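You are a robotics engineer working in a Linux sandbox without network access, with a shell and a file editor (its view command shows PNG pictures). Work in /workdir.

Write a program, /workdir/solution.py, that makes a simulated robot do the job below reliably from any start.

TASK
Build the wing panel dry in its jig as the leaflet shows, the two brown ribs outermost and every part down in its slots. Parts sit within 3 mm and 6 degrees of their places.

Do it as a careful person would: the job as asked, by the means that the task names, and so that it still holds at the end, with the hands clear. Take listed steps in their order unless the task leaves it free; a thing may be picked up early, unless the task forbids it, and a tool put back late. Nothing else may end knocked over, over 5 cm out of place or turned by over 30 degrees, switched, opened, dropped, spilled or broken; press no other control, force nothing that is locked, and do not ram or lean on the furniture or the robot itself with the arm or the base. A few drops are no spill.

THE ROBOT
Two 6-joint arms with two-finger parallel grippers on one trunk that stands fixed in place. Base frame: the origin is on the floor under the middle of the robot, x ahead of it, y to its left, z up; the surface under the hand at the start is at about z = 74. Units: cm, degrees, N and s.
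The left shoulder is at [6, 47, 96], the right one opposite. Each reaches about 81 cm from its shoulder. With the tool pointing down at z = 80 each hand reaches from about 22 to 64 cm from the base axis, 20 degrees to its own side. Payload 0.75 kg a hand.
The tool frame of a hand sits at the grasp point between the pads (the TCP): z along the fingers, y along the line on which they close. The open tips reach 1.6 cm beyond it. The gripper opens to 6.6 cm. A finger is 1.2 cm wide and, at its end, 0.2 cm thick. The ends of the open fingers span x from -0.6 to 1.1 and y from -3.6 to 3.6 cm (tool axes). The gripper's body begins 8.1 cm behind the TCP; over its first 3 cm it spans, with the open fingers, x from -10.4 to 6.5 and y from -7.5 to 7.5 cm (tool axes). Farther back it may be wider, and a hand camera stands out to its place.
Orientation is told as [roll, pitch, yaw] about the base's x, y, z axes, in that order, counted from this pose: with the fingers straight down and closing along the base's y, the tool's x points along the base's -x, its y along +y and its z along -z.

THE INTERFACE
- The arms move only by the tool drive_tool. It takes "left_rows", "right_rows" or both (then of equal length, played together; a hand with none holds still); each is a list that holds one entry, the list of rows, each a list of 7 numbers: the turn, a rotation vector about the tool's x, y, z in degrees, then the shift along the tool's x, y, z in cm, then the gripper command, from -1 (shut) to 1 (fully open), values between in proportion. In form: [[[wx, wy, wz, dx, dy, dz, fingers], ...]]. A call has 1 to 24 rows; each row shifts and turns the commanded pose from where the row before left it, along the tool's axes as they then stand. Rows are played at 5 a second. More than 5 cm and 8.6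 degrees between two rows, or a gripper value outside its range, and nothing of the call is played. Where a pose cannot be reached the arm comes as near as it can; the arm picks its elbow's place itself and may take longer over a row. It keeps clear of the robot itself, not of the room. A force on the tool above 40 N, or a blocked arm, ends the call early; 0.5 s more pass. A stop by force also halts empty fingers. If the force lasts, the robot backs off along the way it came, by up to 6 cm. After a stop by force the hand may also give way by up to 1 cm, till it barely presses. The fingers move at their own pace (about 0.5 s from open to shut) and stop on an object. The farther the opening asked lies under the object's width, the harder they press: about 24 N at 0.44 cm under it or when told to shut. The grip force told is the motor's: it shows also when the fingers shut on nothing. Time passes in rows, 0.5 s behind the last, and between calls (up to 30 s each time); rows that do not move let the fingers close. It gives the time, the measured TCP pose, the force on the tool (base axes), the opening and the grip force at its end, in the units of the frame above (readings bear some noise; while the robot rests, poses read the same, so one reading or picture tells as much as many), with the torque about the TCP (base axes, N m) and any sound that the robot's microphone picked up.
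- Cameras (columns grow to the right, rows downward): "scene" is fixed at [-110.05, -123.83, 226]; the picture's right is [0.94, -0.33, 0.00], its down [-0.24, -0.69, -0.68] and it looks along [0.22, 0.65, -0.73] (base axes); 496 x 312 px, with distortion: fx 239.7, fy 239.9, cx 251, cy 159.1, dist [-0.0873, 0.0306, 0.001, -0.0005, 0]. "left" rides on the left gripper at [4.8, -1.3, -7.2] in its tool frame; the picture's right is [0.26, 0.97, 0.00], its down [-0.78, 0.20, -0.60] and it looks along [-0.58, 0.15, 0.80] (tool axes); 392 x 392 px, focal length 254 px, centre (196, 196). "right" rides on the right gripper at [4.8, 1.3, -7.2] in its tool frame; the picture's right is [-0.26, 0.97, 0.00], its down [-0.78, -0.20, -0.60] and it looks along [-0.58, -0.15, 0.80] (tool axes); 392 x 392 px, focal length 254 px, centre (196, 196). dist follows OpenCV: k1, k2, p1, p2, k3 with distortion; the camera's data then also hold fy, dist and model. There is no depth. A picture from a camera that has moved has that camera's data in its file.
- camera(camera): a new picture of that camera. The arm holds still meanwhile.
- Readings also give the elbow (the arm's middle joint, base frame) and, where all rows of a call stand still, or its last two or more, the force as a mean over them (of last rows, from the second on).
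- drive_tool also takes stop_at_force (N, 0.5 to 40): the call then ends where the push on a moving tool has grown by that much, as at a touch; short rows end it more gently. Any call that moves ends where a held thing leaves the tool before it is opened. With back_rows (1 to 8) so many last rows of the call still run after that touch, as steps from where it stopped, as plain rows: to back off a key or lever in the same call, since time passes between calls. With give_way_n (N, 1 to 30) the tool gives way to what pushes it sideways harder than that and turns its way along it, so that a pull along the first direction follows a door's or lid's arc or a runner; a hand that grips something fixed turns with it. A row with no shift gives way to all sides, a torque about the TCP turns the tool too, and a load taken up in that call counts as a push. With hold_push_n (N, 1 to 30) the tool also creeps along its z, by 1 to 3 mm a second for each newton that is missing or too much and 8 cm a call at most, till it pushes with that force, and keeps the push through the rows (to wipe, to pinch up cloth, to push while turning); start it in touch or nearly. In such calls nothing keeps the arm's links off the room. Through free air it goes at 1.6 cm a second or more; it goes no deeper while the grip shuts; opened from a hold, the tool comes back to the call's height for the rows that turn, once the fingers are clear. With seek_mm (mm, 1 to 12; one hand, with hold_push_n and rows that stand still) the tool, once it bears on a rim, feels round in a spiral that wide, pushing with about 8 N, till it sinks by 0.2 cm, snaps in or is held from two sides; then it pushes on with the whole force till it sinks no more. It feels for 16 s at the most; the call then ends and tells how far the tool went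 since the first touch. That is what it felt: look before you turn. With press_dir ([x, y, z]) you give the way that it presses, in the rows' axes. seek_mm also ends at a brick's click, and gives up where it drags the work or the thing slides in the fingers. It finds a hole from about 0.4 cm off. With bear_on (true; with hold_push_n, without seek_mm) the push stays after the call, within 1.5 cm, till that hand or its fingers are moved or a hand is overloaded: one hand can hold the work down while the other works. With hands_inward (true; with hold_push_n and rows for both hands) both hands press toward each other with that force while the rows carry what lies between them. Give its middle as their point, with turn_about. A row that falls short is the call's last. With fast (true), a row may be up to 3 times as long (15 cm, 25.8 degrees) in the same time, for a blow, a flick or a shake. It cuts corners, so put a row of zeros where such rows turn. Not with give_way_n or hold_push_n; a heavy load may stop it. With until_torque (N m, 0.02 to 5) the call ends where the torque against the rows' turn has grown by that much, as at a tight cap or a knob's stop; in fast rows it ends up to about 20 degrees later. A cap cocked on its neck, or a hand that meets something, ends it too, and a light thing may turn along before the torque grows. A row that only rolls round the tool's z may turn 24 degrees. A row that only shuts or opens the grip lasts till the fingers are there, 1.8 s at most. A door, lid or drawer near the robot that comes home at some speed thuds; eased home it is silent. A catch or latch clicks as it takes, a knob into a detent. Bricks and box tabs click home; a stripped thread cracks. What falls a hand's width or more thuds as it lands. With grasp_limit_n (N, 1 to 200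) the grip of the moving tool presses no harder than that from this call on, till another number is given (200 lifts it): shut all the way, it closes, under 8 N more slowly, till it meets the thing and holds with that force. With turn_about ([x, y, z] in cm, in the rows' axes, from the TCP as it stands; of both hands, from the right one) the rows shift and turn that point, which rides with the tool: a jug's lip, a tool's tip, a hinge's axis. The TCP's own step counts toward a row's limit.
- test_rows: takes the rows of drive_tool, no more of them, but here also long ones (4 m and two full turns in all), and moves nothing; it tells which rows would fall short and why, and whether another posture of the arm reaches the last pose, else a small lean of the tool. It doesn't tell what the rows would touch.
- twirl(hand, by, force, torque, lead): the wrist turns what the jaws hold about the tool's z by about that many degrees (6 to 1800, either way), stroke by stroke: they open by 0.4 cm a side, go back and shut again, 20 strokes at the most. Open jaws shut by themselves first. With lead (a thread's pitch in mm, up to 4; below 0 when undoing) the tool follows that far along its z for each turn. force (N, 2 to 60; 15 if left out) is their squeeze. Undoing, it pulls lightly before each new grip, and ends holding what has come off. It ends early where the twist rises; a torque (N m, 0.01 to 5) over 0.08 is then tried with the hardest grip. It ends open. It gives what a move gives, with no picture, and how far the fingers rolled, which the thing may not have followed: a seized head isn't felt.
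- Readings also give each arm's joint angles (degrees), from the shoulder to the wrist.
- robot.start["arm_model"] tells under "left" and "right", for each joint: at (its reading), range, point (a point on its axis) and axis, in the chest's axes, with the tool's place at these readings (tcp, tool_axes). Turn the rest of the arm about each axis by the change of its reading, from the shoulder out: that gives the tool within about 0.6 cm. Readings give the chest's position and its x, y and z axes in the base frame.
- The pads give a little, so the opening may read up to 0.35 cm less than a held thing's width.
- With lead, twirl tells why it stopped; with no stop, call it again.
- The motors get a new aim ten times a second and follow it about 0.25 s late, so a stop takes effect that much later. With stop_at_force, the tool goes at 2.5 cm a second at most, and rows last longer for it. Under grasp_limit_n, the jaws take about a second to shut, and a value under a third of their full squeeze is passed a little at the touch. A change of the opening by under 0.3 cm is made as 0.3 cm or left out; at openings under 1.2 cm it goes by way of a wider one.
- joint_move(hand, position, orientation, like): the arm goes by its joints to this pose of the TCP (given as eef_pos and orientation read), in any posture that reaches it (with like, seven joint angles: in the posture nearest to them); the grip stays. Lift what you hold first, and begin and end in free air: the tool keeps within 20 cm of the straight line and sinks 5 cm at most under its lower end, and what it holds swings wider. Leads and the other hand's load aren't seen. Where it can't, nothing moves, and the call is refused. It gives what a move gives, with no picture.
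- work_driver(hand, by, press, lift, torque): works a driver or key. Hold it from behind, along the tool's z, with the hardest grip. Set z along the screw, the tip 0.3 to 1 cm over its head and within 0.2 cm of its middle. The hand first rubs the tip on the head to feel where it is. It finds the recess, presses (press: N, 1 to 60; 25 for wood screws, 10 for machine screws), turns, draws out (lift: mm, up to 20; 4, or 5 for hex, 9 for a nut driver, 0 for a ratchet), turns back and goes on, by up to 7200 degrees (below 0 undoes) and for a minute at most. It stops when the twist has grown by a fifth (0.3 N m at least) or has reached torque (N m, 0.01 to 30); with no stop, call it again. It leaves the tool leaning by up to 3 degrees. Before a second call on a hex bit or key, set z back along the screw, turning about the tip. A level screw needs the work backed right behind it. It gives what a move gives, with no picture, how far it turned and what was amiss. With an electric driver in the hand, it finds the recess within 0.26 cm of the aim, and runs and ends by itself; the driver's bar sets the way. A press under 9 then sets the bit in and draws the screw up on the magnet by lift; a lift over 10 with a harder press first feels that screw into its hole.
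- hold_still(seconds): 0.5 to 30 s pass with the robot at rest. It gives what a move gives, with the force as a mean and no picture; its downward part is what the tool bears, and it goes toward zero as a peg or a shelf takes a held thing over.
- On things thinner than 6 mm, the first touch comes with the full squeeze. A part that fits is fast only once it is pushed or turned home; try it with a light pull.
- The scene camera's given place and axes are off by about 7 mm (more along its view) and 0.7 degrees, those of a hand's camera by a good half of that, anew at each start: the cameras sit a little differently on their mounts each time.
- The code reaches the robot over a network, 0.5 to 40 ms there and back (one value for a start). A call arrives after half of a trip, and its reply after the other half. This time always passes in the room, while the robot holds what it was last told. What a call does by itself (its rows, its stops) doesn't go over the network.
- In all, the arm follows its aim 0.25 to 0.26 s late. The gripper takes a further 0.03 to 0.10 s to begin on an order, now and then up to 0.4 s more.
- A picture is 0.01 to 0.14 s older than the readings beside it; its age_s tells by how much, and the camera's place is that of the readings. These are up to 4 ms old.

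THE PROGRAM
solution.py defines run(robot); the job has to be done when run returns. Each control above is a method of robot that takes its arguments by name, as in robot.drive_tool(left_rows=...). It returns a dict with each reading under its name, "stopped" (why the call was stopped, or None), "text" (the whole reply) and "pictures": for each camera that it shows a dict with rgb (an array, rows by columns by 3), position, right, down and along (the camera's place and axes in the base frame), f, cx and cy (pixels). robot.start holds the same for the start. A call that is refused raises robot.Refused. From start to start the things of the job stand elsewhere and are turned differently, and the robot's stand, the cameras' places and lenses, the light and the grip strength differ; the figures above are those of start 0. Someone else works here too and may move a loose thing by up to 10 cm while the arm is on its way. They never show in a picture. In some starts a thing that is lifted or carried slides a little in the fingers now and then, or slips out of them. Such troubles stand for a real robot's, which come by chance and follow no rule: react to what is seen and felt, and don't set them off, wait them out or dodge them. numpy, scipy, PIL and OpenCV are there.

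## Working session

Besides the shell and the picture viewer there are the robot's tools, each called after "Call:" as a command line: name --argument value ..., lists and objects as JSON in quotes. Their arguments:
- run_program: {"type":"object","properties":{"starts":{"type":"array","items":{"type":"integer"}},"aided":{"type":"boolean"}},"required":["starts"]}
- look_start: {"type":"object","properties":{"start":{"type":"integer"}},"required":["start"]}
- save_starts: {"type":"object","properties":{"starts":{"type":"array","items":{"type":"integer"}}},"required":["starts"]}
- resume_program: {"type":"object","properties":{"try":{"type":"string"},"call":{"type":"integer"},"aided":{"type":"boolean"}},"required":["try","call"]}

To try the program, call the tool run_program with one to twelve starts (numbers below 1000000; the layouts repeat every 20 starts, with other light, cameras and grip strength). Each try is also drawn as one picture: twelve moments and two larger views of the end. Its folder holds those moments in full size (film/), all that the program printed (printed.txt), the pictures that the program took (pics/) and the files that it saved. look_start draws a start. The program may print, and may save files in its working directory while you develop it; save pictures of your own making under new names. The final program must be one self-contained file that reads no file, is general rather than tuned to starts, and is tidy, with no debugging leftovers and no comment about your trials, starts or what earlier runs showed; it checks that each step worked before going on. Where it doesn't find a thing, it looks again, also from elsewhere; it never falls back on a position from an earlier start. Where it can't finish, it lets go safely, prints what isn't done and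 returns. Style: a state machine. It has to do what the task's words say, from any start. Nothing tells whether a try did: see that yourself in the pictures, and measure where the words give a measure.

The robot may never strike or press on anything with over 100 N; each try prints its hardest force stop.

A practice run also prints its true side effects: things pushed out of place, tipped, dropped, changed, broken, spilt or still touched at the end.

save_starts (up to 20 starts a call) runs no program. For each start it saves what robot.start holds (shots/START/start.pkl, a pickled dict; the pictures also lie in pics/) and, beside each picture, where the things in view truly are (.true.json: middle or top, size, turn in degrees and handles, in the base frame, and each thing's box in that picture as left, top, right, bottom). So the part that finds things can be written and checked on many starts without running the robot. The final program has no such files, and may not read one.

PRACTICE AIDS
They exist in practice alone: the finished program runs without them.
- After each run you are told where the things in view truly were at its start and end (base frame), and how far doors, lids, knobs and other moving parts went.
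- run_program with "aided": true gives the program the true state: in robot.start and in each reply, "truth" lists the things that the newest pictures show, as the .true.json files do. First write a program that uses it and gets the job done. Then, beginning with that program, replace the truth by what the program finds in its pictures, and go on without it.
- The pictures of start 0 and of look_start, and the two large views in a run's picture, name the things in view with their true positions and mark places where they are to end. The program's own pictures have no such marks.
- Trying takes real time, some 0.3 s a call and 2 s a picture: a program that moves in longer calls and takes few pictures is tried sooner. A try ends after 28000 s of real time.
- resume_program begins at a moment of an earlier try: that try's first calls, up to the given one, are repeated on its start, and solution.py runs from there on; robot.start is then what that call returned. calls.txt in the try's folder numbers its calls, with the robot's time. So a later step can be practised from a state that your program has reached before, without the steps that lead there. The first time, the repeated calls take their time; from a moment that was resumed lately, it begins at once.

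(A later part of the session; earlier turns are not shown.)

```bash
cd /workdir && cat src/30_vision.py; cat dev/lib.py dev/rec.py dev/watch.py dev/resume.py dev/drop.py tmp/x.py
```

```text
# ---------------------------------------------------------------- vision

SIZE, FOCAL, MIDDLE, NEAR = 392, 254.4, 195.5, 0.8
RAY = ((np.arange(SIZE) - MIDDLE) / FOCAL).astype(np.float32)
TONE_AXES = np.array([[1 / 3, 1 / 3, 1 / 3], [1.2, 0, -1.2], [-1, 2, -1]], np.float32).T
SHAPE_ERROR, SHARP_FROM = 0.04, 4.0
Fit = namedtuple("Fit", "pose score count covariance")


def project(points):
    return points[..., :2] / np.maximum(points[..., 2:], 1e-3) * FOCAL + MIDDLE


def tone(colours):
    """Brightness and two hues on a log scale, so that steps do not depend on the exposure."""
    return np.log(np.maximum(colours, 0) + 10) @ TONE_AXES


def shade(upness):
    return 0.47 + 0.53 * np.clip(upness, -0.3, 1)


def sample(image, pixels):
    grid = pixels.reshape(len(pixels), -1, 2).astype(np.float32)
    values = cv2.remap(image, grid, None, cv2.INTER_LINEAR, borderMode=cv2.BORDER_REPLICATE)
    return values.reshape(pixels.shape[:-1] + image.shape[2:])


def clip_near(corners):
    kept = []
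    for a, b in zip(corners, np.roll(corners, -1, 0)):
        if a[2] >= NEAR:
            kept.append(a)
        if (a[2] >= NEAR) != (b[2] >= NEAR):
            kept.append(a + (b - a) * (NEAR - a[2]) / (b[2] - a[2]))
    return np.array(kept)


def finger_mask(mount, opening, margin):
    """The pixels that the hand's own fingers may cover."""
    mask = np.zeros((SIZE, SIZE), np.uint8)
    for points in np.split(both_fingers(FINGER_POINTS, opening), 2):
        points = apply(inverse(mount), points[points[:, 2] > -5.6])
        hull = cv2.convexHull(np.round(project(points[points[:, 2] > NEAR])).astype(np.int32))
        cv2.fillPoly(mask, [hull], 1)
        cv2.polylines(mask, [hull], True, 1, 2 * margin + 1)
    return mask > 0


class Picture:
    def __init__(self, rgb, hand, joints, opening, calibration):
        self.rgb, self.intruders, self.correction = np.asarray(rgb, np.float32), [], np.eye(4)
        self.hand, self.joints, self.opening, self.calibration = hand, joints, opening, calibration

    @property
    def camera(self):
        return self.calibration.camera(self.hand, self.joints) @ self.correction

    def hidden(self):
        margin = 5 if self.calibration.count(self.hand) > 3 else 16
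        return finger_mask(self.calibration.mount(self.hand), self.opening, margin)


class Drawing:
    """What a picture would show of some shapes."""

    def __init__(self, picture, items=()):
        self.picture, self.hidden = picture, picture.hidden()
        self.camera = picture.camera
        self.nearness = np.zeros((SIZE, SIZE), np.float32)
        self.face = np.zeros((SIZE, SIZE), np.int32)
        self.planes, self.colours, self.upness = [np.zeros(3)], [np.full(3, 110, np.float32)], [0.0]
        for shape, pose in items:
            self.draw(shape, pose)

    def with_shape(self, shape, pose):
        other = object.__new__(Drawing)
        other.picture, other.hidden, other.camera = self.picture, self.hidden, self.camera
        other.nearness, other.face = self.nearness.copy(), self.face.copy()
        other.planes, other.colours, other.upness = self.planes[:], self.colours[:], self.upness[:]
        other.draw(shape, pose)
        return other

    def draw(self, shape, pose):
        local = inverse(self.camera) @ pose
        vertices = apply(local, shape.vertices)
        normals = shape.normals @ local[:3, :3].T
        offsets = (normals * vertices[shape.anchors]).sum(1)
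        upness = shape.normals @ pose[2, :3]
        colours = shape.colours * shade(upness)[:, None].astype(np.float32)
        for k in np.flatnonzero(offsets < -1e-6):
            corners = vertices[shape.faces[k]]
            if corners[:, 2].min() < NEAR:
                corners = clip_near(corners)
                if len(corners) < 3:
                    continue
            pixels = project(corners)
            x0, y0 = np.maximum(np.floor(pixels.min(0)), 0).astype(int)
            x1, y1 = np.minimum(np.ceil(pixels.max(0)) + 1, SIZE).astype(int)
            if x1 <= x0 or y1 <= y0:
                continue
            cover = np.zeros((y1 - y0, x1 - x0), np.uint8)
            cv2.fillPoly(cover, [np.round((pixels - (x0, y0)) * 16).astype(np.int32)], 1, 8, 4)
            plane = (normals[k] / offsets[k]).astype(np.float32)
            nearness = np.minimum(plane[0] * RAY[x0:x1] + (plane[1] * RAY[y0:y1] + plane[2])[:, None],
                                  np.float32(1 / corners[:, 2].min()))
            window = np.s_[y0:y1, x0:x1]
            front = (cover > 0) & (nearness > self.nearness[window])
            self.nearness[window][front] = nearness[front]
            self.face[window][front] = len(self.planes)
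            self.planes.append(plane)
            self.colours.append(colours[k])
            self.upness.append(upness[k])

    def image(self):
        return np.array(self.colours)[self.face]

    def visible_edges(self, shape, pose, step=3.5):
        """Points on the shape's edges, if it were added: place, edge, normal, the step in tone
        across them, and by how much shadows and sheen may lower or raise that step."""
        points, edges, normals = edge_points(shape, inverse(self.camera) @ pose, step)
        if not len(points):
            return points, edges, normals, np.zeros((0, 3)), np.zeros((0, 2))
        drawing, pixels = self.with_shape(shape, pose), project(points)
        sides = pixels[:, None] + np.array([-1, 1])[:, None] * normals[:, None] * 1.2
        x, y = np.moveaxis(np.clip(np.round(sides).astype(int), 0, SIZE - 1), -1, 0)
        faces = drawing.face[y, x]
        own = faces >= len(self.planes)
        behind = ((np.array(drawing.planes)[faces] * points[:, None]).sum(2) - 1) * points[:, 2:]
        tones = tone(sample(cv2.GaussianBlur(drawing.image(), (0, 0), 0.7),
                            pixels[:, None] + np.array([-1.5, 1.5])[:, None] * normals[:, None]))
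        steps = tones[:, 1] - tones[:, 0]
        keep = (own.any(1) & (behind < 0.06).any(1) & ~self.hidden[y, x].any(1)
                & (np.abs(pixels - MIDDLE) < MIDDLE - 4).all(1) & (norm(steps) > 0.12)
                & (norm(points) > SHARP_FROM))
        sideways = 1 - np.clip(np.array(drawing.upness)[faces], 0, 1)
        darker, brighter = 0.08 + np.maximum(0.45 * ~own, 0.15 * sideways), 0.08 + 0.4 * sideways
        slack = darker[:, ::-1] + brighter
        return points[keep], edges[keep], normals[keep], steps[keep], slack[keep]


def edge_points(shape, local, step):
    """Points at even pixel steps along the creases and outlines that lie within the picture."""
    vertices = apply(local, shape.vertices)
    facing = (shape.normals @ local[:3, :3].T * vertices[shape.anchors]).sum(1) < 0
    facing = facing[shape.edge_faces].sum(1)
    a, b = vertices[shape.edges[(facing == 1) | (facing == 2) & ~shape.gentle].T]
    first, last, slope = np.zeros(len(a)), np.ones(len(a)), MIDDLE / FOCAL
    for plane in ((0, 0, 1, -NEAR), (1, 0, slope, 0), (-1, 0, slope, 0),
                  (0, 1, slope, 0), (0, -1, slope, 0)):
        at_a, at_b = a @ plane[:3] + plane[3], b @ plane[:3] + plane[3]
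        crossing = at_a / np.where(at_a == at_b, 1e-9, at_a - at_b)
        first = np.where(at_a < 0, np.maximum(first, np.where(at_b < 0, 2, crossing)), first)
        last = np.where(at_b < 0, np.minimum(last, crossing), last)
    a, b = a + first[:, None] * (b - a), a + last[:, None] * (b - a)
    run = project(b) - project(a)
    length = np.where(last > first, norm(run), 0)
    counts = np.where(length > 1.8, np.maximum(1, (length - 1) // step), 0).astype(int)
    edge = np.repeat(np.arange(len(a)), counts)
    share = (np.arange(len(edge)) - (np.cumsum(counts) - counts)[edge] + 0.5) / counts[edge]
    a, b, run = a[edge], b[edge], run[edge] / length[edge, None]
    share = share * a[:, 2] / (share * a[:, 2] + (1 - share) * b[:, 2])
    return a + share[:, None] * (b - a), edge, run[:, ::-1] * [-1, 1]


def find_steps(rgb, pixels, normals, expected, slack, radius):
    """Looks across each edge for its step in tone. Gives, for each pixel of the way, how alike
    the step there is, and the offsets and likenesses of the three best steps."""
    line = pixels[:, None] + np.arange(-radius - 2.5, radius + 3)[:, None] * normals[:, None]
    along = (normals[:, ::-1] * [1, -1])[:, None]
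    profile = sum(sample(rgb, line + side * along) for side in (-1.2, 0, 1.2)) / 3
    tones = tone(profile)
    steps = tones[:, 4:-1] - tones[:, 1:-4]
    wanted = np.repeat(expected[:, None], steps.shape[1], 1)
    wanted[..., 0] += np.clip(steps[..., 0] - wanted[..., 0], -slack[:, :1], slack[:, 1:])
    likeness = 2 * (steps * wanted).sum(2) / ((steps ** 2 + wanted ** 2).sum(2) + 0.012)
    likeness = np.clip(likeness, 0, 1) ** 4
    slope = norm(profile[:, 2:-1] - profile[:, 1:-2] + 0.5 * (profile[:, 3:] - profile[:, :-3]))
    before, here, after = slope[:, :-2], slope[:, 1:-1], slope[:, 2:]
    peak = (here >= before) & (here > after)
    offsets = np.arange(-radius, radius + 1) + peak * 0.5 * (before - after) / np.minimum(
        before - 2 * here + after, -1e-6)
    best = np.argsort(-likeness * peak, 1)[:, :3]
    return (likeness, np.take_along_axis(offsets, best, 1),
            np.take_along_axis(likeness * peak, best, 1))


def measure_edges(shape, pose, backdrops, radius):
    """For all visible edge points: how many share their edge, pixels per cm, pixels per twist
    of the shape, and the steps found."""
    rows = []
    for backdrop in backdrops:
        points, edges, normals, *looks = backdrop.visible_edges(shape, pose)
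        if len(points):
            to_shape = inverse(pose) @ backdrop.camera
            gradient = np.c_[normals, -(normals * points[:, :2]).sum(1) / points[:, 2]]
            gradient = gradient * FOCAL / points[:, 2:] @ to_shape[:3, :3].T
            motion = np.c_[gradient, np.radians(np.cross(apply(to_shape, points), gradient))]
            rows.append((np.bincount(edges)[edges], FOCAL / points[:, 2], motion,
                         *find_steps(backdrop.picture.rgb, project(points), normals, *looks, radius)))
    return [np.concatenate(column) for column in zip(*rows)]


def best_jump(motion, likeness, covariance, radius):
    """The twist, drawn from the covariance, that brings most edges onto their steps."""
    likeness = cv2.dilate(likeness.astype(np.float32), np.ones((1, 3)))
    likeness = cv2.GaussianBlur(likeness, (9, 1), radius / 15)
    chosen = RANDOM.permutation(len(motion))[:400]
    root, best = np.linalg.cholesky(covariance), np.zeros(6)
    for scale in (0.9, 0.45, 0.2, 0.1):
        twists = np.r_[[best], best + scale * RANDOM.standard_normal((2500, 6)) @ root.T]
        moved = np.round(twists @ motion[chosen].T).astype(int)
        found = likeness[chosen, np.clip(moved + radius, 0, 2 * radius)] * (np.abs(moved) < radius)
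        best = twists[found.mean(1).argmax()]
    return best


def fit(shape, guess, covariance, backdrops, radius=0):
    """Moves a shape from the guess onto the edges in the pictures. The covariance, in the
    shape's axes, says how far it may be off; with a radius (pixels) it first searches that far."""
    pose, stiffness = guess, np.linalg.inv(covariance)
    if radius:
        edges = measure_edges(shape, pose, backdrops, radius)
        if edges:
            pose = pose @ from_twist(best_jump(edges[2], edges[3], covariance, radius))
    for reach, sharpness in ((10, 3.0), (5, 1.4), (4, 0.7), (4, 0.6))[radius == 0:]:
        edges = measure_edges(shape, pose, backdrops, reach)
        if not edges or len(edges[0]) < 8:
            return Fit(guess, 0.0, 0, covariance)
        sharing, scale, motion, _, offsets, likeness = edges
        twist, so_far = np.zeros(6), twist_between(guess, pose)
        for width in np.geomspace(max(sharpness, reach / 3), sharpness, 6):
            widths = np.maximum(width, SHAPE_ERROR * scale)[:, None]
            weights = likeness * np.exp(-0.5 * ((offsets - (motion @ twist)[:, None]) / widths) ** 2)
            total = weights.sum(1)
            trust = total / (total + 0.08) / (max(width, 1) ** 2 + sharing * (SHAPE_ERROR * scale) ** 2)
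            aim = (weights * offsets).sum(1) / (total + 1e-9)
            information = motion.T @ (motion * trust[:, None])
            twist = np.linalg.solve(information + stiffness,
                                    motion.T @ (trust * aim) - stiffness @ so_far)
        pose = pose @ from_twist(twist)
    return Fit(pose, weights.max(1).mean(), len(motion), np.linalg.inv(information + stiffness))


def edge_support(shape, pose, backdrops, stretch=1.0):
    """For points on the edges of a strip: their places along it, the numbers of their edges,
    and how clearly the pictures show them."""
    rows = [(np.zeros(0), np.zeros(0, int), np.zeros(0))]
    for k, backdrop in enumerate(backdrops):
        points, edges, normals, *looks = backdrop.visible_edges(shape, pose * [1, stretch, 1, 1], 1.0)
        if len(points):
            _, offsets, likeness = find_steps(backdrop.picture.rgb, project(points), normals, *looks, 4)
            rows.append((apply(inverse(pose) @ backdrop.camera, points)[:, 1], edges * len(backdrops) + k,
                         (likeness * np.exp(-0.5 * (offsets / 2) ** 2)).max(1)))
    return map(np.concatenate, zip(*rows))


def find_ends(shape, match, backdrops, reach=10.0):
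    """Moves the match of a strip along its length, to where its sides stop and its ends show."""
    half, slides = shape.high[1], np.arange(-reach, reach, 0.2)
    along, edges, support = edge_support(shape, match.pose, backdrops, 1 + reach / half)
    within = np.abs(along) < half
    usual = (np.bincount(edges, support * within) / (np.bincount(edges, within) + 1))[edges]
    by_sides = (0.6 * (np.abs(along - slides[:, None]) < half) @ (usual * (support - usual / 2))
                - 0.5 * np.abs(slides) - 0.5 * (np.abs(slides) > 0.25))

    def worth(k):
        along, _, support = edge_support(shape, match.pose @ shift(y=slides[k]), backdrops)
        return by_sides[k] + (support - 0.3)[np.abs(along) > half - 0.005].sum()

    slide = slides[max(np.argsort(-by_sides)[:25], key=worth)]
    return fit(shape, match.pose @ shift(y=slide), match.covariance + spread(0, 0.2, 0, 0, 0, 0), backdrops)


def misfit(difference):
    return np.minimum(((difference / np.float32([0.3, 0.13, 0.13])) ** 2).sum(-1), 9) / 9


def true_tones(backdrop):
    """The picture's tones without the camera's cast, and how ill the backdrop explains them."""
    seen = tone(cv2.GaussianBlur(backdrop.picture.rgb, (0, 0), 0.8))
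    error = seen - tone(backdrop.image())
    usable = error[~backdrop.hidden & (backdrop.face > 0)][::23]
    trials = usable[RANDOM.integers(len(usable), size=200)]
    support = (1 - misfit(1.5 * (usable[None] - trials[:, None]))).sum(1)
    support *= np.exp(-0.5 * ((trials / [0.35, 0.2, 0.2]) ** 2).sum(1))
    cast = usable[misfit(usable - trials[support.argmax()]) < 0.3].mean(0)
    return seen - cast, misfit(error - cast)
< truncated lines 289-435 >
...']; cal.covariance=E['covariance']; return cal
def pictures(L,cal):
    out=[]; last=L[0][2]
    for n,(name,k,r) in enumerate(L):
        if isinstance(r,str): continue
        if name=='camera':
            h=k['camera']; p=Picture(r['pictures'][h]['rgb'],h,read_q(last,h),last[h+'_width'],cal); p.n=n; p.truth=r.get('truth'); p.raw=r['pictures'][h]; out.append(p)
        else: last=r
    return out
def survey_run(k): return rd(9 if k==1 else 10 if k<=10 else 11,k)
def truths(L):
    out={}
    for name,k,r in L:
        if isinstance(r,dict):
            for t in r.get('truth') or []:
                if t['name'] in NAMES: out[(NAMES[t['name']],tuple(np.round(t['centre'][:2])))]=t
    return [(k[0],t) for k,t in out.items()]
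def compare(things,T):
    rows=[]
    for th in things:
        c=apply(th.pose,th.shape.centre); cand=[t for k,t in T if k==th.kind]
        if not cand: rows.append((th.kind,c,None,None,None)); continue
        t=min(cand,key=lambda t:norm(np.array(t['centre'])-c)); dy=heading(th.pose)-t['yaw']-90-(90 if th.kind=='strip holder' else 0)*0
        rows.append((th.kind,c,np.array(t['centre']),dy,t))
    A=np.array([r[1][:2] for r in rows if r[2] is not None]); B=np.array([r[2][:2] for r in rows if r[2] is not None])
    if not len(A): return []
    w=np.ones(len(A)); J=np.zeros((len(A),2,3)); J[:,0,0]=J[:,1,1]=1; J[:,0,2]=-A[:,1]/57.3; J[:,1,2]=(A[:,0]-50)/57.3
    for _ in range(10):
        x=np.linalg.solve(np.einsum('n,nij,nik->jk',w,J,J)+1e-3*np.eye(3),np.einsum('n,nij,ni->j',w,J,B-A)); w=1/(1+(norm(B-A-J@x)/0.15)**2)
    out=[]
    for kind,c,tc,dy,t in rows:
        if tc is None: out.append((kind,None,None)); continue
        e=c+[x[0]-c[1]*x[2]/57.3,x[1]+(c[0]-50)*x[2]/57.3,0]-tc
        per=90 if kind=='strip holder' else 180 if kind in('main spar','rear spar','carbon tube','stringer','spar holder','rib holder','strip holder') else 360
        out.append((kind,e,(dy+x[2]+per/2)%per-per/2))
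    return out

def show(back,sh,T,s=3,rot=True):
    P,_,n,*c=back.visible_edges(sh,T); px=project(P)
    if not len(P): return np.zeros((10,10,3),np.uint8)
    lk,off,best=find_steps(back.picture.rgb,px,n,*c,3)
    w=(best*np.exp(-0.5*(off/0.8)**2)).max(1)
    im=cv2.resize((255*(back.picture.rgb[:,:,::-1]/255)**0.7).astype(np.uint8),None,fx=s,fy=s,interpolation=cv2.INTER_CUBIC)
    md=cv2.resize((255*(back.with_shape(sh,T).image()[:,:,::-1]/255)**0.7).astype(np.uint8),None,fx=s,fy=s,interpolation=cv2.INTER_NEAREST)
    for u,v in zip((px+0.5)*s-0.5,w): cv2.circle(md,tuple(np.round(u).astype(int)),2,(0,int(255*min(1,2*v)),int(255*min(1,2-2*v))),-1)
    lo=(np.clip(px.min(0)-10,0,391)*s).astype(int); hi=(np.clip(px.max(0)+10,0,391)*s).astype(int); w=np.s_[lo[1]:hi[1],lo[0]:hi[0]]
    return np.vstack([im[w],md[w]]) if hi[0]-lo[0]>hi[1]-lo[1] or not rot else np.rot90(np.hstack([im[w],md[w]]),-1).copy()

def moment(run,start,state,n):
    """bench, pictures and the thing at the state that began at call n; poses as after that state"""
    L,E=rd(run,start); d=glob.glob(f'/workdir/runs/{run:03d}_start{start}')[0]; S=pickle.load(open(d+'/snaps.pkl','rb'))
    j=[i for i,s in enumerate(S) if s['n']==n and s['state']==state][0]; s=S[j]; nx=S[min(j+1,len(S)-1)]
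    cal=restore(E); cal.values=s['values']; b=Bench(cal); b.things=[Thing(t[0],t[1]) for t in s['things']]
    P=[p for p in pictures(L,cal) if n<p.n<=(nx['n'] if nx is not s else 10**6)]
    for p in P:
        last=[r for nm,k,r in L[:p.n] if nm!='camera' and not isinstance(r,str)][-1]; o='left' if p.hand=='right' else 'right'
        p.intruders=hand_items(cal.tool(o,read_q(last,o)),last[o+'_width']); p.last=last
    th=b.things[s['index']] if s['index'] is not None else None
    if th and s['grasp'] is not None and P: th.pose=cal.tool(s['hand'],read_q(P[0].last,s['hand']))@inverse(nx['grasp'] if nx['grasp'] is not None else s['grasp'])
    elif th and len(nx['things'])==len(s['things']): th.pose=nx['things'][s['index']][1]
    return b,P,th,s
def dots(back,sh,T,s=2,gamma=0.6,box=None):
    P,_,n,*c=back.visible_edges(sh,T); px=project(P)
    im=cv2.resize((255*(back.picture.rgb[:,:,::-1]/255)**gamma).astype(np.uint8),None,fx=s,fy=s,interpolation=cv2.INTER_CUBIC)
    if len(P):
        lk,off,best=find_steps(back.picture.rgb,px,n,*c,3); w=(best*np.exp(-0.5*(off/0.8)**2)).max(1)
        for u,v in zip((px+0.5)*s-0.5,w): cv2.circle(im,tuple(np.round(u*16).astype(int)),14,(0,int(255*min(1,2*v)),int(255*min(1,2-2*v))),-1,cv2.LINE_AA,4)
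    return im if box is None else im[box[1]*s:box[3]*s,box[0]*s:box[2]*s]

def joint_log(L):
    """(n, hand, start measured, commands[], end measured, reply) for drive calls"""
    cmd={}; last=L[0][2]; out=[]
    for n,(name,k,r) in enumerate(L):
        if isinstance(r,str) or name in('camera','start'): continue
        if name=='joint_move': cmd[k['hand']]=reading_to_frame(k['position'],k['orientation'])
        if name=='drive_tool':
            for h in HANDS:
                if h+'_rows' in k:
                    T=cmd[h]; Q=[backward(h,T)]
                    for row in k[h+'_rows'][0]: T=T@from_twist(np.round(row[3:6]+row[:3],2)); Q.append(backward(h,T))
                    cmd[h]=T if not r['stopped'] else forward(h,read_q(r,h)); out.append((n,h,read_q(last,h),np.array(Q),read_q(r,h),r))
        last=r
    return out

class FakeRobot:
    class Refused(Exception): pass
    def __init__(s,start): s.start=start
def builder_at(run,start,state,n):
    """a Builder as it was when that state began"""
    L,E=rd(run,start); d=glob.glob(f'/workdir/runs/{run:03d}_start{start}')[0]; S=pickle.load(open(d+'/snaps.pkl','rb'))
    s=[s for s in S if s['n']==n and s['state']==state][0]
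    last=[r for nm,k,r in L[:n+1] if nm!='camera' and not isinstance(r,str)][-1]
    B=Builder(FakeRobot(last)); cal=B.calibration; cal.values=s['values']; cal.sightings=E['sightings']; cal.expected=E['expected']; cal.covariance=E['covariance']
    B.bench.bare=E['bare'].astype(np.float32)
    for kind,pose,seat,ex in s['things']:
        t=Thing(kind,pose); t.examined=ex
        if seat is not None: t.seat=[x for st in STEPS for x in st.seats if np.allclose(x,seat)][0]
        B.bench.things.append(t)
    for h,a in B.arms.items(): a.trim,a.command,a.opening=s['arms'][h]; a.in_step=True
    B.step=next((st for st in STEPS if B.free_seats(st)),None); B.snap=s
    if s['index'] is not None: B.thing=B.bench.things[s['index']]
    B.bench.fallen=s.get('fallen',set()); B.areas=s.get('areas',[])
    if s['grasp'] is not None: B.held=True; B.grip=Grip(B.arms[s['hand']],s['grasp'],s.get('width'))
    return B


# ---- development only
import pickle as _pickle, time as _time, traceback as _tb
_say = print
def print(*a):
    with open('notes.txt', 'a') as f: _say(*a, file=f)
class _Recorder:
    def __init__(s, robot):
        s.r = robot; s.start = robot.start; s.Refused = robot.Refused; s.n = 0; s.clock = 0
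        s.f = open('log.pkl', 'wb'); _pickle.dump(('start', {}, robot.start), s.f)
    def __getattr__(s, name):
        def call(**k):
            try: r = getattr(s.r, name)(**k)
            except s.Refused as e:
                _pickle.dump((name, k, str(e)), s.f); print('REFUSED', name, e); raise
            s.n += 1; s.clock = r.get('clock', s.clock)
            _pickle.dump((name, k, r), s.f); s.f.flush()
            if r.get('stopped'): print('  STOPPED', s.n, r['stopped'])
            return r
        return call
_plain_run = run
def run(robot):
    rec = _Recorder(robot); b = Builder(rec); np.set_printoptions(suppress=True, precision=2, linewidth=200)
    if 'watch' in globals(): watch(b, rec)
    try: b.run()
    except Exception: print(_tb.format_exc()); _say(_tb.format_exc()[-700:])
    _say('seated', sum(t.seat is not None for t in b.bench.things), 'troubles', open('notes.txt').read().count('TROUBLE'), b.reason, 'calls', rec.n, 'clock', rec.clock, 'cpu', round(_time.process_time()))
    _pickle.dump(dict(values=b.calibration.values, sightings=b.calibration.sightings, expected=b.calibration.expected, covariance=b.calibration.covariance,
                      things=[(t.kind, t.pose) for t in b.bench.things], bare=b.bench.bare.astype(np.float16)), open('end.pkl', 'wb'))


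def watch(b, rec):
    g = globals(); snaps = []
    def wrap(cls, name, after):
        plain = getattr(cls, name)
        def w(s, *a, **k):
            r = plain(s, *a, **k); after(s, r, *a, **k); return r
        w.__name__ = name; setattr(cls, name, w)
    def attitude(t): return f'{t.middle} up {t.pose[2,:3]} heading {heading(t.pose):.0f}'
    def state(name):
        plain = getattr(Builder, name)
        def w(s, *a):
            t, p = s.thing, s.grip
            print(f'[{rec.n}] {name}' + (f' {t.kind} {p.arm.hand} cost {s.plan.cost:.1f} lean {np.degrees(np.arccos(-p.frame[2,2])):.0f} at {(p.frame@FINGERTIP)[:3,3]} {attitude(t)}' if name == 'approach' else
                  f' {t.kind} {s.pressure[0].hand} way {s.pressure[2]} z {s.pressure[1][:3,2]}' if name == 'press' else ''))
            snaps.append(dict(n=rec.n, state=name, values=s.calibration.values.copy(), things=[(x.kind, x.pose.copy(), None if x.seat is None else x.seat.copy(), x.examined) for x in s.bench.things],
                              index=s.bench.things.index(t) if t in s.bench.things else None, hand=p and p.arm.hand, grasp=p.frame if s.held else None, width=p and p.width, target=s.target, seat=s.seat,
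                              arms={h: (a.trim.copy(), a.command.copy(), a.opening) for h, a in s.arms.items()}, areas=list(s.areas), fallen=set(s.bench.fallen), bare=s.bench.bare.astype(np.float16) if name == 'survey' else None))
            _pickle.dump(snaps, open('snaps.pkl', 'wb'))
            before = set(s.bench.things)
            try: r = plain(s, *a)
            except Interrupted as e: print('   INTERRUPTED', e); raise
            if name == 'pick': print('   width', round(p.arm.width, 2), 'grasp', twist_between(p.frame @ FINGERTIP, s.grip.frame @ FINGERTIP))
            if name in ('aim', 'hold_out'): print('   in hand', twist_between(p.frame @ FINGERTIP, s.grip.frame @ FINGERTIP), 'width', round(p.arm.width, 2))
            if name in ('inspect', 'scrutinise'): print('  ', 'SEAT' if s.seat is not None else 'rest', s.target[:3, 3], 'OK' if t.seat is not None else '')
            if name == 'examine': print('   examined', t.kind, attitude(t))
            if name == 'survey':
                print('   missing', {k: s.bench.missing(k) for k in KIT if s.bench.missing(k)})
                for x in s.bench.things:
                    if before and x not in before: print('   found', x.kind, attitude(x))
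            return r
        w.__name__ = name; setattr(Builder, name, w)
    for name in ('find_jig calibrate survey examine approach pick carry hold_out take_over aim insert release inspect scrutinise recover finish press check give_up').split(): state(name)
    wrap(Builder, 'trouble', lambda s, r, reason, state: print('   TROUBLE', s.troubles, reason))
    def located(s, r, pictures, guesses, *a):
        thing = s.thing
        if r.count: print('   located', thing.kind, round(float(r.score), 2), r.count, twist_between(guesses[0], r.pose), 'max', np.abs(apply(r.pose, thing.shape.vertices) - apply(guesses[0], thing.shape.vertices)).max(0))
    wrap(Builder, 'locate', located)
    for name in ('match_standing', 'match_fallen'):
        wrap(Bench, name, lambda s, r, kind, *a, name=name: s.fallen and r.count and print('  ', name, kind, round(float(r.score), 2), r.count, apply(r.pose, SHAPES[kind].centre), r.pose[2, :3]))
    def moved(s, r, goals, touching=False):
        if snaps and snaps[-1]['state'] in ('pick', 'insert', 'take_over', 'press'):
            goal = s.calibration.tool(s.hand, goals[-1]); t = twist_between(goal @ FINGERTIP, s.tool @ FINGERTIP)
            print(f'     {rec.n} z {(goal@FINGERTIP)[2,3]:.2f} miss', goal[:3, :3] @ t[:3], goal[:3, :3] @ t[3:])
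    wrap(Arm, 'glide', moved)
    if 'meddle' in g: meddle(b, rec)


def resume(b, rec, run, start, state, n):
    d = f'/workdir/runs/{run:03d}_start{start}/'; E = _pickle.load(open(d + 'end.pkl', 'rb'))
    s = [s for s in _pickle.load(open(d + 'snaps.pkl', 'rb')) if s['n'] == n and s['state'] == state][0]
    cal = b.calibration; cal.values = s['values']; cal.sightings = E['sightings']; cal.expected = E['expected']; cal.covariance = E['covariance']
    b.bench.bare = E['bare'].astype(np.float32)
    same = lambda seat: None if seat is None else [x for st in STEPS for x in st.seats if np.allclose(x, seat)][0]
    for kind, pose, seat, ex in s['things']:
        t = Thing(kind, pose); t.examined = ex; t.seat = same(seat); b.bench.things.append(t)
    for h, a in b.arms.items(): a.trim, a.command, a.opening = s['arms'][h]; a.in_step = True
    b.step = next((st for st in STEPS if b.free_seats(st)), None)
    b.bench.fallen = s['fallen']; b.areas = s['areas']; b.seat = same(s['seat']); b.target = s['target']; b.plan = True
    if s['index'] is not None: b.thing = b.bench.things[s['index']]
    if s['hand']: b.grip = Grip(b.arms[s['hand']], s['grasp'], s['width'])
    if s['grasp'] is not None: b.held = True; b.plan = Plan(b.thing, b.free_seats(b.step), list(b.arms.values()), b.bench, 0)


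def inject_drops(b, rec, chances, seed=None, most=5):
    rng = np.random.default_rng(seed if seed is not None else int(1e3 * np.abs(rec.start['left_eef_pos']).sum() + 7e2 * np.abs(rec.start['right_eef_pos']).sum()))
    real = rec.r; S = dict(pending=None, done=0)
    plain_pick = Builder.pick
    def pick(s):
        r = plain_pick(s)
        if s.thing.kind not in s.bench.fallen and S['done'] < most and rng.uniform() < chances.get(s.thing.kind, 0): S['pending'] = rng.uniform(0, 0.9); S['done'] += 1
        return r
    pick.__name__ = 'pick'; Builder.pick = pick
    class Proxy:
        def __getattr__(s, name): return getattr(real, name)
        def drive_tool(s, **k):
            h = next(iter(k))[:-5]
            if S['pending'] is None or not b.holds(b.arms[h]): return real.drive_tool(**k)
            rows = k[h + '_rows'][0]; j = int(S['pending'] * len(rows)); S['pending'] = None
            rows = [list(r) for r in rows[:j + 3]]; wide = float(np.clip(2 * (b.grip.width + 1.2) / 6.6 - 1, -1, 1))
            for r in rows[j:]: r[6] = wide
            real.drive_tool(**{h + '_rows': [rows]})
            r = real.drive_tool(**{h + '_rows': [[[0] * 6 + [wide]] * 3 + [[0] * 6 + [-1]] * 3]})
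            r = dict(real.joint_move(hand=h, position=list(r[h + '_eef_pos']), orientation=list(r[h + '_orientation']), like=list(r[h + '_joint angles'])))
            r['stopped'] = f'TEST DROP {b.thing.kind} at {np.round(r[h + "_eef_pos"], 1)}'
            return r
    rec.r = Proxy()
def meddle(b, rec):
    inject_drops(b, rec, {'main spar': .15, 'rear spar': .15, 'end rib': .22, 'foam rib': .1, 'servo mount': .22, 'carbon tube': .25, 'stringer': .25, 'leading edge': .2, 'trailing edge': .15})
```

```bash
cd /workdir && sed -n 285,405p src/30_vision.py; sed -n 1,30p dev/lib.py; sed -n 8,16p src/70_plan.py
```

```text
    support = (1 - misfit(1.5 * (usable[None] - trials[:, None]))).sum(1)
    support *= np.exp(-0.5 * ((trials / [0.35, 0.2, 0.2]) ** 2).sum(1))
    cast = usable[misfit(usable - trials[support.argmax()]) < 0.3].mean(0)
    return seen - cast, misfit(error - cast)


def colour_gains(backdrop, colours, width):
    """For each colour, how much better than the backdrop it explains each pixel.
    Even areas much wider than width (pixels), and all beyond the table, count for nothing."""
    seen, unexplained = true_tones(backdrop)
    gains = []
    for colour in colours:
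        gain = (unexplained - misfit(seen - tone(np.float32(colour)))) * ~backdrop.hidden
        wide = cv2.morphologyEx(cv2.blur(gain, (3, 3)), cv2.MORPH_OPEN, np.ones((width, width)))
        gains.append((gain - np.maximum(wide, 0)) * (backdrop.face > 0))
    return np.array(gains, np.float32)


def in_sight(backdrop, points):
    """The pixels of some points, and whether they lie within the picture and behind no shape."""
    seen = apply(inverse(backdrop.camera), points).astype(np.float32)
    pixels = project(seen)
    return pixels, ((np.abs(pixels - MIDDLE) < MIDDLE).all(-1) & (seen[..., 2] > NEAR)
                    & (sample(backdrop.nearness, pixels) * (seen[..., 2] - 0.6) < 1))


def surface_spots(shape, lying, count=120):
    """Points spread over the faces that show from above, with their normals and colours."""
    normals = shape.normals @ lying[:3, :3].T
    levels = np.round(np.clip(normals[:, 2], 0, 1) * 2) / 2
    colours = shape.colours * shade(levels)[:, None]
    paint = np.unique(colours, axis=0, return_inverse=True)[1]
    areas = shape.areas * (normals[:, 2] > -0.3)
    chance = areas * (1 + 2 * levels) / (np.bincount(paint, areas)[paint] + 1) ** 0.5
    drawn = np.searchsorted(np.cumsum(chance) / chance.sum(), (np.arange(count) + 0.5) / count)
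    spots = [(point, face) for face, number in zip(*np.unique(drawn, return_counts=True))
             for point in shape.scatter(face, number)]
    faces = [face for _, face in spots]
    return apply(lying, [point for point, _ in spots]), normals[faces], list(map(tuple, colours[faces]))


class GainMaps:
    """How well the pictures bear out a colour at each cell of the level planes over an area."""

    CELL, LEVEL, SIDES = 0.33, 0.4, 8

    def __init__(self, backdrops, palette, width, area, reach):
        self.backdrops, self.palette, self.corner = backdrops, palette, np.array(area[0], float)
        self.cells = np.ceil((area[1] - self.corner) / self.CELL).astype(int)
        self.border = int(reach / self.CELL) + 2
        self.gains = [colour_gains(b, palette, int(min(width * FOCAL / (b.camera[2, 3] - TABLE_Z), 301)))
                      for b in backdrops]
        self.planes, self.maps = {}, {}

    def plane(self, level):
        """For each picture: where it shows the cells of that level, and the directions toward it."""
        if level not in self.planes:
            x, y = np.meshgrid(*(start + self.CELL * np.arange(-self.border, count + self.border)
                                 for start, count in zip(self.corner, self.cells)), indexing="ij")
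            points = np.stack([x, y, np.full_like(x, TABLE_Z + level * self.LEVEL)], -1)
            views, cover = [], 0.7
            for backdrop in self.backdrops:
                pixels, free = in_sight(backdrop, points)
                toward = backdrop.camera[:3, 3] - points
                toward *= (free / norm(toward))[..., None]
                cover += toward[..., 2] * sample(np.float32(~backdrop.hidden), pixels)
                views.append((pixels, toward))
            self.planes[level] = [(pixels, np.float32(toward / cover[..., None])) for pixels, toward in views]
        return self.planes[level]

    def of(self, colour, level, side):
        """The map for a face that looks toward one of the sides, or up if the side is -1."""
        key = colour, level, side
        if key not in self.maps:
            facing = np.float32([0, 0, 1] if side < 0 else turn("z", 360 * side / self.SIDES)[:3, 0])
            self.maps[key] = sum(sample(gains[colour], pixels) * np.maximum(toward @ facing, 0)
                                 for gains, (pixels, toward) in zip(self.gains, self.plane(level)))
        return self.maps[key]

    def peaks(self, points, normals, paint, count):
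        """The best scores, and their places in the area, for coloured points that move as one."""
        steps = np.round(points / [self.CELL, self.CELL, self.LEVEL]).astype(int)
        sides = np.round(np.arctan2(normals[:, 1], normals[:, 0]) * self.SIDES / 2 / np.pi) % self.SIDES
        total, (rows, columns) = np.zeros(self.cells, np.float32), self.cells.tolist()
        for (i, j, level), side, colour in zip((steps + [self.border, self.border, 0]).tolist(),
                                               np.where(normals[:, 2] < 0.5, sides, -1).tolist(), paint):
            total += self.of(colour, level, side)[i:i + rows, j:j + columns]
        cells = np.argwhere((total >= cv2.dilate(total, np.ones((7, 7)))) & (total > 0))
        scores = total[tuple(cells.T)]
        return [(scores[k], self.corner + self.CELL * cells[k]) for k in np.argsort(-scores)[:count]]


def distinct(shape, candidates, count):
    """The best of some scored poses, with at most two of them in the same place."""
    kept, corners = [], [shape.low, shape.high]
    for score, pose in sorted(candidates, key=lambda candidate: -candidate[0]):
        apart = [norm(apply(pose, corners) - apply(other, corners)).max() for _, other in kept]
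        if min(apart, default=9) > 1.6 and sum(distance < 4 for distance in apart) < 2:
            kept.append((score, pose))
        if len(kept) == count:
            break
    return kept


def search(shape, lyings, backdrops, heights, area, count, width=9.0):
    """The likeliest poses of a shape by its colours, out of all places in the area (two corners)
    and all headings. It lies in one of the lyings (frames), at one of the heights over the table."""
    spots = [surface_spots(shape, lying) for lying in lyings]
    palette = sorted({colour for _, _, colours in spots for colour in colours})
    reach = max(norm(points[:, :2]).max() for points, _, _ in spots)
    maps = GainMaps(backdrops, palette, width, area, reach)
    each, found = count if len(lyings) == 1 else 3, []
    for lying, (points, normals, colours) in zip(lyings, spots):
        paint, candidates = [palette.index(colour) for colour in colours], []
        for turned in turn("z", np.linspace(0, 360, 2 * int(reach * 4.5), endpoint=False)):
            for height in heights:
                peaks = maps.peaks(apply(turned, points) + [0, 0, height], apply(turned, normals), paint, each)
                candidates += [(score, shift(*place, TABLE_Z + height) @ turned @ lying)
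                               for score, place in peaks]
        found += distinct(shape, candidates, each)
    return [pose for _, pose in sorted(found, key=lambda candidate: -candidate[0])[:count]]
import sys,glob,pickle,json,time
sys.path[:0]=['/workdir']
from tools import sheet,zoom,plot
for f in sorted(glob.glob('/workdir/src/*.py')): exec(compile(open(f).read(),f,'exec'))
np.set_printoptions(suppress=True,precision=2,linewidth=200)
NAMES={'main spar':'main spar','rear spar':'rear spar','end rib':'end rib','foam core rib':'foam rib','servo mount':'servo mount','carbon tube':'carbon tube','spruce stringer':'stringer','leading edge strip':'leading edge','trailing edge strip':'trailing edge','spar holder':'spar holder','rib holder':'rib holder','strip holder':'strip holder'}
def read_q(r,h):
    T=shift(*r[h+'_eef_pos']); T[:3,:3]=Rotation.from_euler('xyz',r[h+'_orientation'],degrees=True).as_matrix()
    return backward(h,T@DOWN)
TAB=(Shape().patch(0,0,-0.02,200,240,'table').finish(),shift(50,0,74))
def overlay(pic,items,back=(TAB,),s=2,gamma=0.8,text=''):
    im=cv2.resize((255*(pic.rgb[:,:,::-1]/255)**gamma).astype(np.uint8),None,fx=s,fy=s,interpolation=cv2.INTER_CUBIC)
    for k,(sh,T) in enumerate(items):
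        d=Drawing(pic,list(back)+[x for j,x in enumerate(items) if j!=k])
        P=d.visible_edges(sh,T)[0]
        for u in (project(P)+0.5)*s-0.5: cv2.circle(im,tuple(np.round(u*16).astype(int)),int(6*s),[(0,0,255),(0,255,0),(255,0,255),(0,255,255)][k%4],-1,cv2.LINE_AA,4)
    m=cv2.resize(pic.hidden().astype(np.uint8),None,fx=s,fy=s,interpolation=cv2.INTER_NEAREST)
    cv2.drawContours(im,cv2.findContours(m,cv2.RETR_LIST,cv2.CHAIN_APPROX_NONE)[0],-1,(255,120,0),1)
    cv2.putText(im,text,(5,15),0,0.5,(0,255,255),1)
    return im
def rd(run,start=None):
    d=sorted(glob.glob(f'/workdir/runs/{run:03d}_start{"*" if start is None else start}'))[0]; f=open(d+'/log.pkl','rb'); L=[]
    while True:
        try: L.append(pickle.load(f))
        except (EOFError,pickle.UnpicklingError): break
    try: E=pickle.load(open(d+'/end.pkl','rb'))
    except Exception: E=None
    return L,E
def restore(E):
    cal=Calibration(); cal.values=E['values']; cal.sightings=E['sightings']; cal.expected=E['expected']; cal.covariance=E['covariance']; return cal

# The leaflet's steps: which part goes where in the jig, and its way in, as
# points (toward the tail, above the seat) at which the hand is brought to rest.
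Step = namedtuple("Step", "kind seats way_in")
STEPS = [Step("main spar", seats(MAIN_X, [0]), [(0, 1.8), (0, 0.9)]),
         Step("rear spar", seats(REAR_X, [0]), [(0, 1.8), (0, 0.9)]),
         Step("end rib", seats(-0.97, STATIONS[[0, -1]]), [(0, 3.15), (0, 1.7), (0, 0.7)]),
         Step("foam rib", seats(-0.97, STATIONS[1:-1]), [(0, 3.15), (0, 1.7), (0, 0.7)]),
         Step("servo mount", seats(-0.25, [-7.5, 7.5]), [(0.15, 3.3), (0.12, 2.45), (-0.15, 2.2), (-0.12, 1.3)]),
```

```bash
cd /workdir && for k in 100 101 102 103 104 105 106 107 108 109 110 111; do echo "== $k"; grep -E "TROUBLE|INTERRUPTED|STOPPED" runs/020_start$k/notes.txt | head -8 | cut -c1-120; grep -cE "\] press" runs/020_start$k/notes.txt; grep -cE "\] carry" runs/020_start$k/notes.txt; done; cat dev/m.py
```

```text
== 100
   TROUBLE 1 the jig was not seen often enough
   TROUBLE 2 the jig was not seen often enough
   TROUBLE 1 the trailing edge is not where it was
2
25
== 101
   TROUBLE 1 the end rib is not where it was
   TROUBLE 1 the servo mount is not where it was
   INTERRUPTED the stringer has left the fingers
   TROUBLE 1 the stringer has left the fingers
   INTERRUPTED row 1 steps farther than a row can; nothing moved
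   TROUBLE 2 row 1 steps farther than a row can; nothing moved
   INTERRUPTED row 1 steps farther than a row can; nothing moved
   TROUBLE 3 row 1 steps farther than a row can; nothing moved
0
20
== 102
   TROUBLE 1 the end rib is not where it was
   TROUBLE 2 the end rib is not where it was
   TROUBLE 1 the end rib is not where it was
   TROUBLE 2 the end rib is not where it was
   TROUBLE 1 a foam rib was not found
  STOPPED 405 stopped in row 3 (right hand): the held thing left the tool; the commanded pose is now the measured one
   INTERRUPTED stopped in row 3 (right hand): the held thing left the tool; the commanded pose is now the measured one
   TROUBLE 1 stopped in row 3 (right hand): the held thing left the tool; the commanded pose is now the measured one
1
29
== 103
   TROUBLE 1 the carbon tube is not down in its slots
   TROUBLE 2 the carbon tube is not down in its slots
   TROUBLE 3 the carbon tube is not down in its slots
1
30
== 104
0
22
== 105
1
20
== 106
   TROUBLE 1 the carbon tube is not down in its slots
0
26
== 107
0
19
== 108
   TROUBLE 1 the carbon tube is not where it was
   TROUBLE 1 the carbon tube is not down in its slots
1
22
== 109
  STOPPED 731 stopped in row 4 (right hand): the held thing left the tool; the commanded pose is now the measured one
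   INTERRUPTED stopped in row 4 (right hand): the held thing left the tool; the commanded pose is now the measured one
   TROUBLE 1 stopped in row 4 (right hand): the held thing left the tool; the commanded pose is now the measured one
   TROUBLE 2 the trailing edge is not where it was
0
22
== 110
   TROUBLE 1 the servo mount is not where it was
0
45
== 111
0
23
from lib import *
run,start=int(sys.argv[1]),int(sys.argv[2]); out=[]
for a in sys.argv[3:]:
    st,n=a.split(':'); b,P,th,s=moment(run,start,st,int(n))
    out+=[dots(B,th.shape,th.pose) for B in b.backdrops(P,th)]
sheet(out,'/workdir/tmp/a.png',3 if len(out)!=4 else 2,0.75 if len(out)>4 else 0.8)
```

```bash
cd /workdir && grep -v "^     " runs/020_start103/notes.txt | awk '/approach carbon/{f=1} f' | cut -c1-170 | head -150
```

```text
[633] approach carbon tube right cost 0.2 lean 0 at [0.   2.5  0.15] [ 53.05 -38.45  75.8 ] up [ 0. -0.  1.] heading 82
   located carbon tube 0.43 184 [-0.02  0.   -0.03  0.11 -0.03 -0.1 ] max [0.01 0.05 0.06]
[636] pick
   width 0.9 grasp [-0.07  0.   -0.26  0.    0.02 -0.  ]
[644] carry
[645] aim
   located carbon tube 0.6 185 [ 0.   -1.37  0.06  0.2  -0.06  0.  ] max [0.01 1.38 0.12]
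   in hand [ 1.37  0.    0.08  0.06 -0.2   0.  ] width 0.9
[649] insert
[653] release
[656] inspect
   located carbon tube 0.57 271 [-0.04  0.97  0.04  0.48 -0.07 -0.14] max [0.07 0.98 0.17]
   SEAT [ 50.31 -13.44  77.81] 
[660] scrutinise
   located carbon tube 0.63 560 [-0.    1.22  0.05  0.17 -0.05  0.03] max [0.01 1.22 0.09]
   TROUBLE 1 the carbon tube is not down in its slots
   SEAT [ 50.31 -13.44  77.81] 
[669] approach carbon tube right cost 0.6 lean 12 at [0.   1.3  0.23] [ 50.31 -14.65  78.36] up [0. 0. 1.] heading 180
   located carbon tube 0.61 191 [-0.04  0.01 -0.02 -0.08  0.02  0.17] max [0.08 0.01 0.05]
[671] pick
   width 0.9 grasp [-0.12 -0.   -0.01  0.   -0.41 -0.  ]
[678] carry
[679] aim
   located carbon tube 0.69 201 [ 0.04 -0.57 -0.18  0.24 -0.01  0.11] max [0.07 0.57 0.25]
   in hand [-0.52  0.03 -0.28 -0.03  0.24  0.11] width 0.9
[683] insert
[688] release
[691] inspect
   located carbon tube 0.56 278 [-0.01  0.5   0.08  0.11 -0.03 -0.02] max [0.02 0.5  0.11]
   SEAT [ 50.31 -13.44  77.81] 
[695] scrutinise
   located carbon tube 0.62 570 [0.01 0.44 0.   0.57 0.03 0.08] max [0.03 0.44 0.17]
   TROUBLE 2 the carbon tube is not down in its slots
   SEAT [ 50.31 -13.44  77.81] 
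[703] approach carbon tube right cost 0.6 lean 12 at [0.   1.3  0.23] [ 50.3  -13.88  78.31] up [-0.    0.01  1.  ] heading 180
   located carbon tube 0.61 180 [-0.02  0.   -0.03 -0.15  0.02  0.23] max [0.08 0.01 0.07]
[705] pick
   width 0.9 grasp [ 0.   -0.    0.02  0.    0.11 -0.  ]
[714] carry
[715] aim
   located carbon tube 0.7 186 [ 0.06 -0.76 -0.28  0.09 -0.04  0.21] max [0.12 0.77 0.3 ]
   in hand [-0.69  0.05 -0.43 -0.08  0.09  0.2 ] width 0.9
[719] insert
[725] release
[728] inspect
   located carbon tube 0.49 264 [-0.04  0.74  0.05  0.26  0.04 -0.02] max [0.04 0.74 0.12]
   SEAT [ 50.31 -13.44  77.81] 
[732] scrutinise
   located carbon tube 0.61 582 [-0.03  0.74  0.05  0.46  0.06 -0.09] max [0.06 0.74 0.18]
   TROUBLE 3 the carbon tube is not down in its slots
   SEAT [ 50.31 -13.44  77.81] 
[741] approach carbon tube right cost 0.9 lean 12 at [0.   2.5  0.23] [ 50.34 -14.17  78.36] up [-0.    0.01  1.  ] heading 180
   located carbon tube 0.59 172 [-0.04  0.   -0.03 -0.13  0.02  0.09] max [0.07 0.   0.07]
[744] pick
   width 0.9 grasp [-0.09 -0.   -0.15  0.   -0.26 -0.  ]
[754] carry
[755] aim
   located carbon tube 0.72 203 [ 0.04  0.08 -0.23  0.07 -0.04  0.13] max [0.08 0.08 0.25]
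   in hand [ 0.12  0.04 -0.2  -0.07  0.07  0.11] width 0.9
[759] insert
[766] release
[769] inspect
   located carbon tube 0.58 294 [0.06 0.08 0.05 0.12 0.06 0.11] max [0.09 0.08 0.09]
   SEAT [ 50.31 -13.44  77.81] OK
[773] examine
   examined stringer [ 52.6  -42.45  75.75] up [0.02 0.   1.  ] heading 82
[779] approach stringer right cost 0.7 lean 12 at [-0.   -2.5   0.13] [ 52.6  -42.45  75.75] up [0.02 0.   1.  ] heading 82
   located stringer 0.5 287 [-0.04 -0.   -0.01  0.    0.31 -0.12] max [0.01 0.08 0.01]
[781] pick
   width 0.48 grasp [-0.06 -0.    0.21 -0.   -0.13 -0.  ]
[789] carry
[790] aim
   located stringer 0.63 336 [-0.02  0.04  0.05 -1.   -0.14 -0.01] max [0.02 0.06 0.34]
   in hand [-0.06  0.02  0.09  0.13  1.    0.02] width 0.48
[794] insert
[802] release
[805] inspect
   located stringer 0.43 459 [ 0.07  0.02  0.05 -0.04  0.38 -0.01] max [0.08 0.02 0.07]
   SEAT [ 57.87 -13.45  77.72] OK
[809] examine
   examined leading edge [ 52.09 -47.18  76.51] up [-0.  0.  1.] heading 83
[817] approach leading edge right cost 1.7 lean 0 at [-0.   -2.5   0.45] [ 52.09 -47.18  76.51] up [-0.  0.  1.] heading 83
   located leading edge 0.7 234 [-0.02 -0.03 -0.03 -0.07 -0.16 -0.18] max [0.03 0.08 0.05]
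[820] pick
   width 1.61 grasp [ 0.04  0.    0.15 -0.   -0.04  0.  ]
[827] carry
[828] aim
   located leading edge 0.66 281 [-0.01  0.14  0.08 -0.05 -0.27  0.19] max [0.07 0.15 0.1 ]
   in hand [-0.14  0.    0.09  0.27  0.05  0.19] width 1.61
[832] carry
[835] aim
   located leading edge 0.57 131 [-0.01 -0.01 -0.05 -0.16 -0.15  0.11] max [0.01 0.05 0.09]
   in hand [ 0.01  0.01 -0.04  0.15  0.16  0.11] width 1.61
[836] insert
[840] release
[843] inspect
   located leading edge 0.72 215 [ 0.02 -0.04  0.01 -0.32 -0.14 -0.01] max [0.04 0.02 0.1 ]
   rest [ 51.97 -47.14  75.27] 
[846] approach leading edge right cost 1.7 lean 0 at [-0.   -2.5   0.45] [ 52.   -47.13  76.43] up [ 0. -0.  1.] heading 82
   located leading edge 0.72 236 [-0.01 -0.03 -0.02 -0.03 -0.07  0.02] max [0.02 0.03 0.03]
[848] pick
   width 1.61 grasp [-0.04  0.    0.03  0.   -0.14  0.  ]
[855] carry
[856] aim
   located leading edge 0.7 268 [-0.02  0.08  0.07 -0.08 -0.14  0.09] max [0.05 0.08 0.09]
   in hand [-0.08  0.02  0.07  0.15  0.08  0.09] width 1.61
[860] carry
[864] aim
   located leading edge 0.43 154 [-0.01 -0.01 -0.03 -0.08  0.03  0.12] max [0.04 0.01 0.05]
   in hand [ 0.01  0.01 -0.03 -0.03  0.08  0.12] width 1.61
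[865] insert
[870] release
[873] inspect
   located leading edge 0.58 240 [-0.11 -0.04  0.01 -0.27 -0.16  0.08] max [0.14 0.04 0.09]
   rest [ 35. -18.  74.] 
[876] approach leading edge right cost 1.7 lean 0 at [-0.   -2.5   0.45] [ 35.12 -17.97  75.16] up [ 0. -0.  1.] heading -180
   located leading edge 0.56 246 [-0.02 -0.03 -0.04 -0.03 -0.06  0.04] max [0.03 0.03 0.05]
[878] pick
   width 1.61 grasp [-0.02  0.    0.02 -0.   -0.33 -0.  ]
[887] carry
[889] aim
   located leading edge 0.62 268 [ 0.02 -0.17  0.27  1.04 -0.15 -0.01] max [0.03 0.21 0.55]
   in hand [ 0.17 -0.02  0.22  0.15 -1.04 -0.01] width 1.61
[893] insert
[902] release
[905] inspect
   located leading edge 0.51 346 [ 0.05  0.12  0.06 -0.33 -0.04  0.17] max [0.09 0.14 0.15]
   SEAT [ 47.8  -13.43  76.15] OK
[909] examine
   examined trailing edge [ 56.18 -57.91  75.69] up [0.05 0.06 1.  ] heading -66
[915] approach trailing edge right cost 4.5 lean 12 at [-0.   -7.5   0.08] [ 56.18 -57.91  75.69] up [0.05 0.06 1.  ] heading -66
   located trailing edge 0.8 177 [-0.15  0.01  0.01  0.41  0.22  0.03] max [0.07 0.15 0.12]
[918] pick
   width 3.63 grasp [ 0.05  0.    0.01 -0.    0.1  -0.  ]
[925] carry
[926] aim
   located trailing edge 0.48 380 [ 0.06 -0.01 -0.06  0.16 -0.72 -0.23] max [0.12 0.02 0.13]
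   in hand [-0.03  0.02 -0.07 -0.75  0.16 -0.08] width 3.63
[930] insert
[937] release
[940] inspect
   located trailing edge 0.51 372 [ 0.14  0.01  0.17  0.56 -7.85  0.3 ] max [0.25 0.02 0.57]
   SEAT [ 64.16 -13.46  76.38] 
[944] scrutinise
   located trailing edge 0.66 752 [ 0.04 -0.03  0.32 -0.26 -5.77  0.12] max [0.11 0.03 0.58]
   SEAT [ 64.16 -13.46  76.38] 
[953] press trailing edge right way [ 0.01  0.02 -0.45] z [ 0.29  0.29 -0.91]
[966] scrutinise
   located trailing edge 0.64 808 [-0.06 -0.05  0.02 -0.05  0.14  0.02] max [0.06 0.05 0.04]
   SEAT [ 64.16 -13.46  76.38] OK
```

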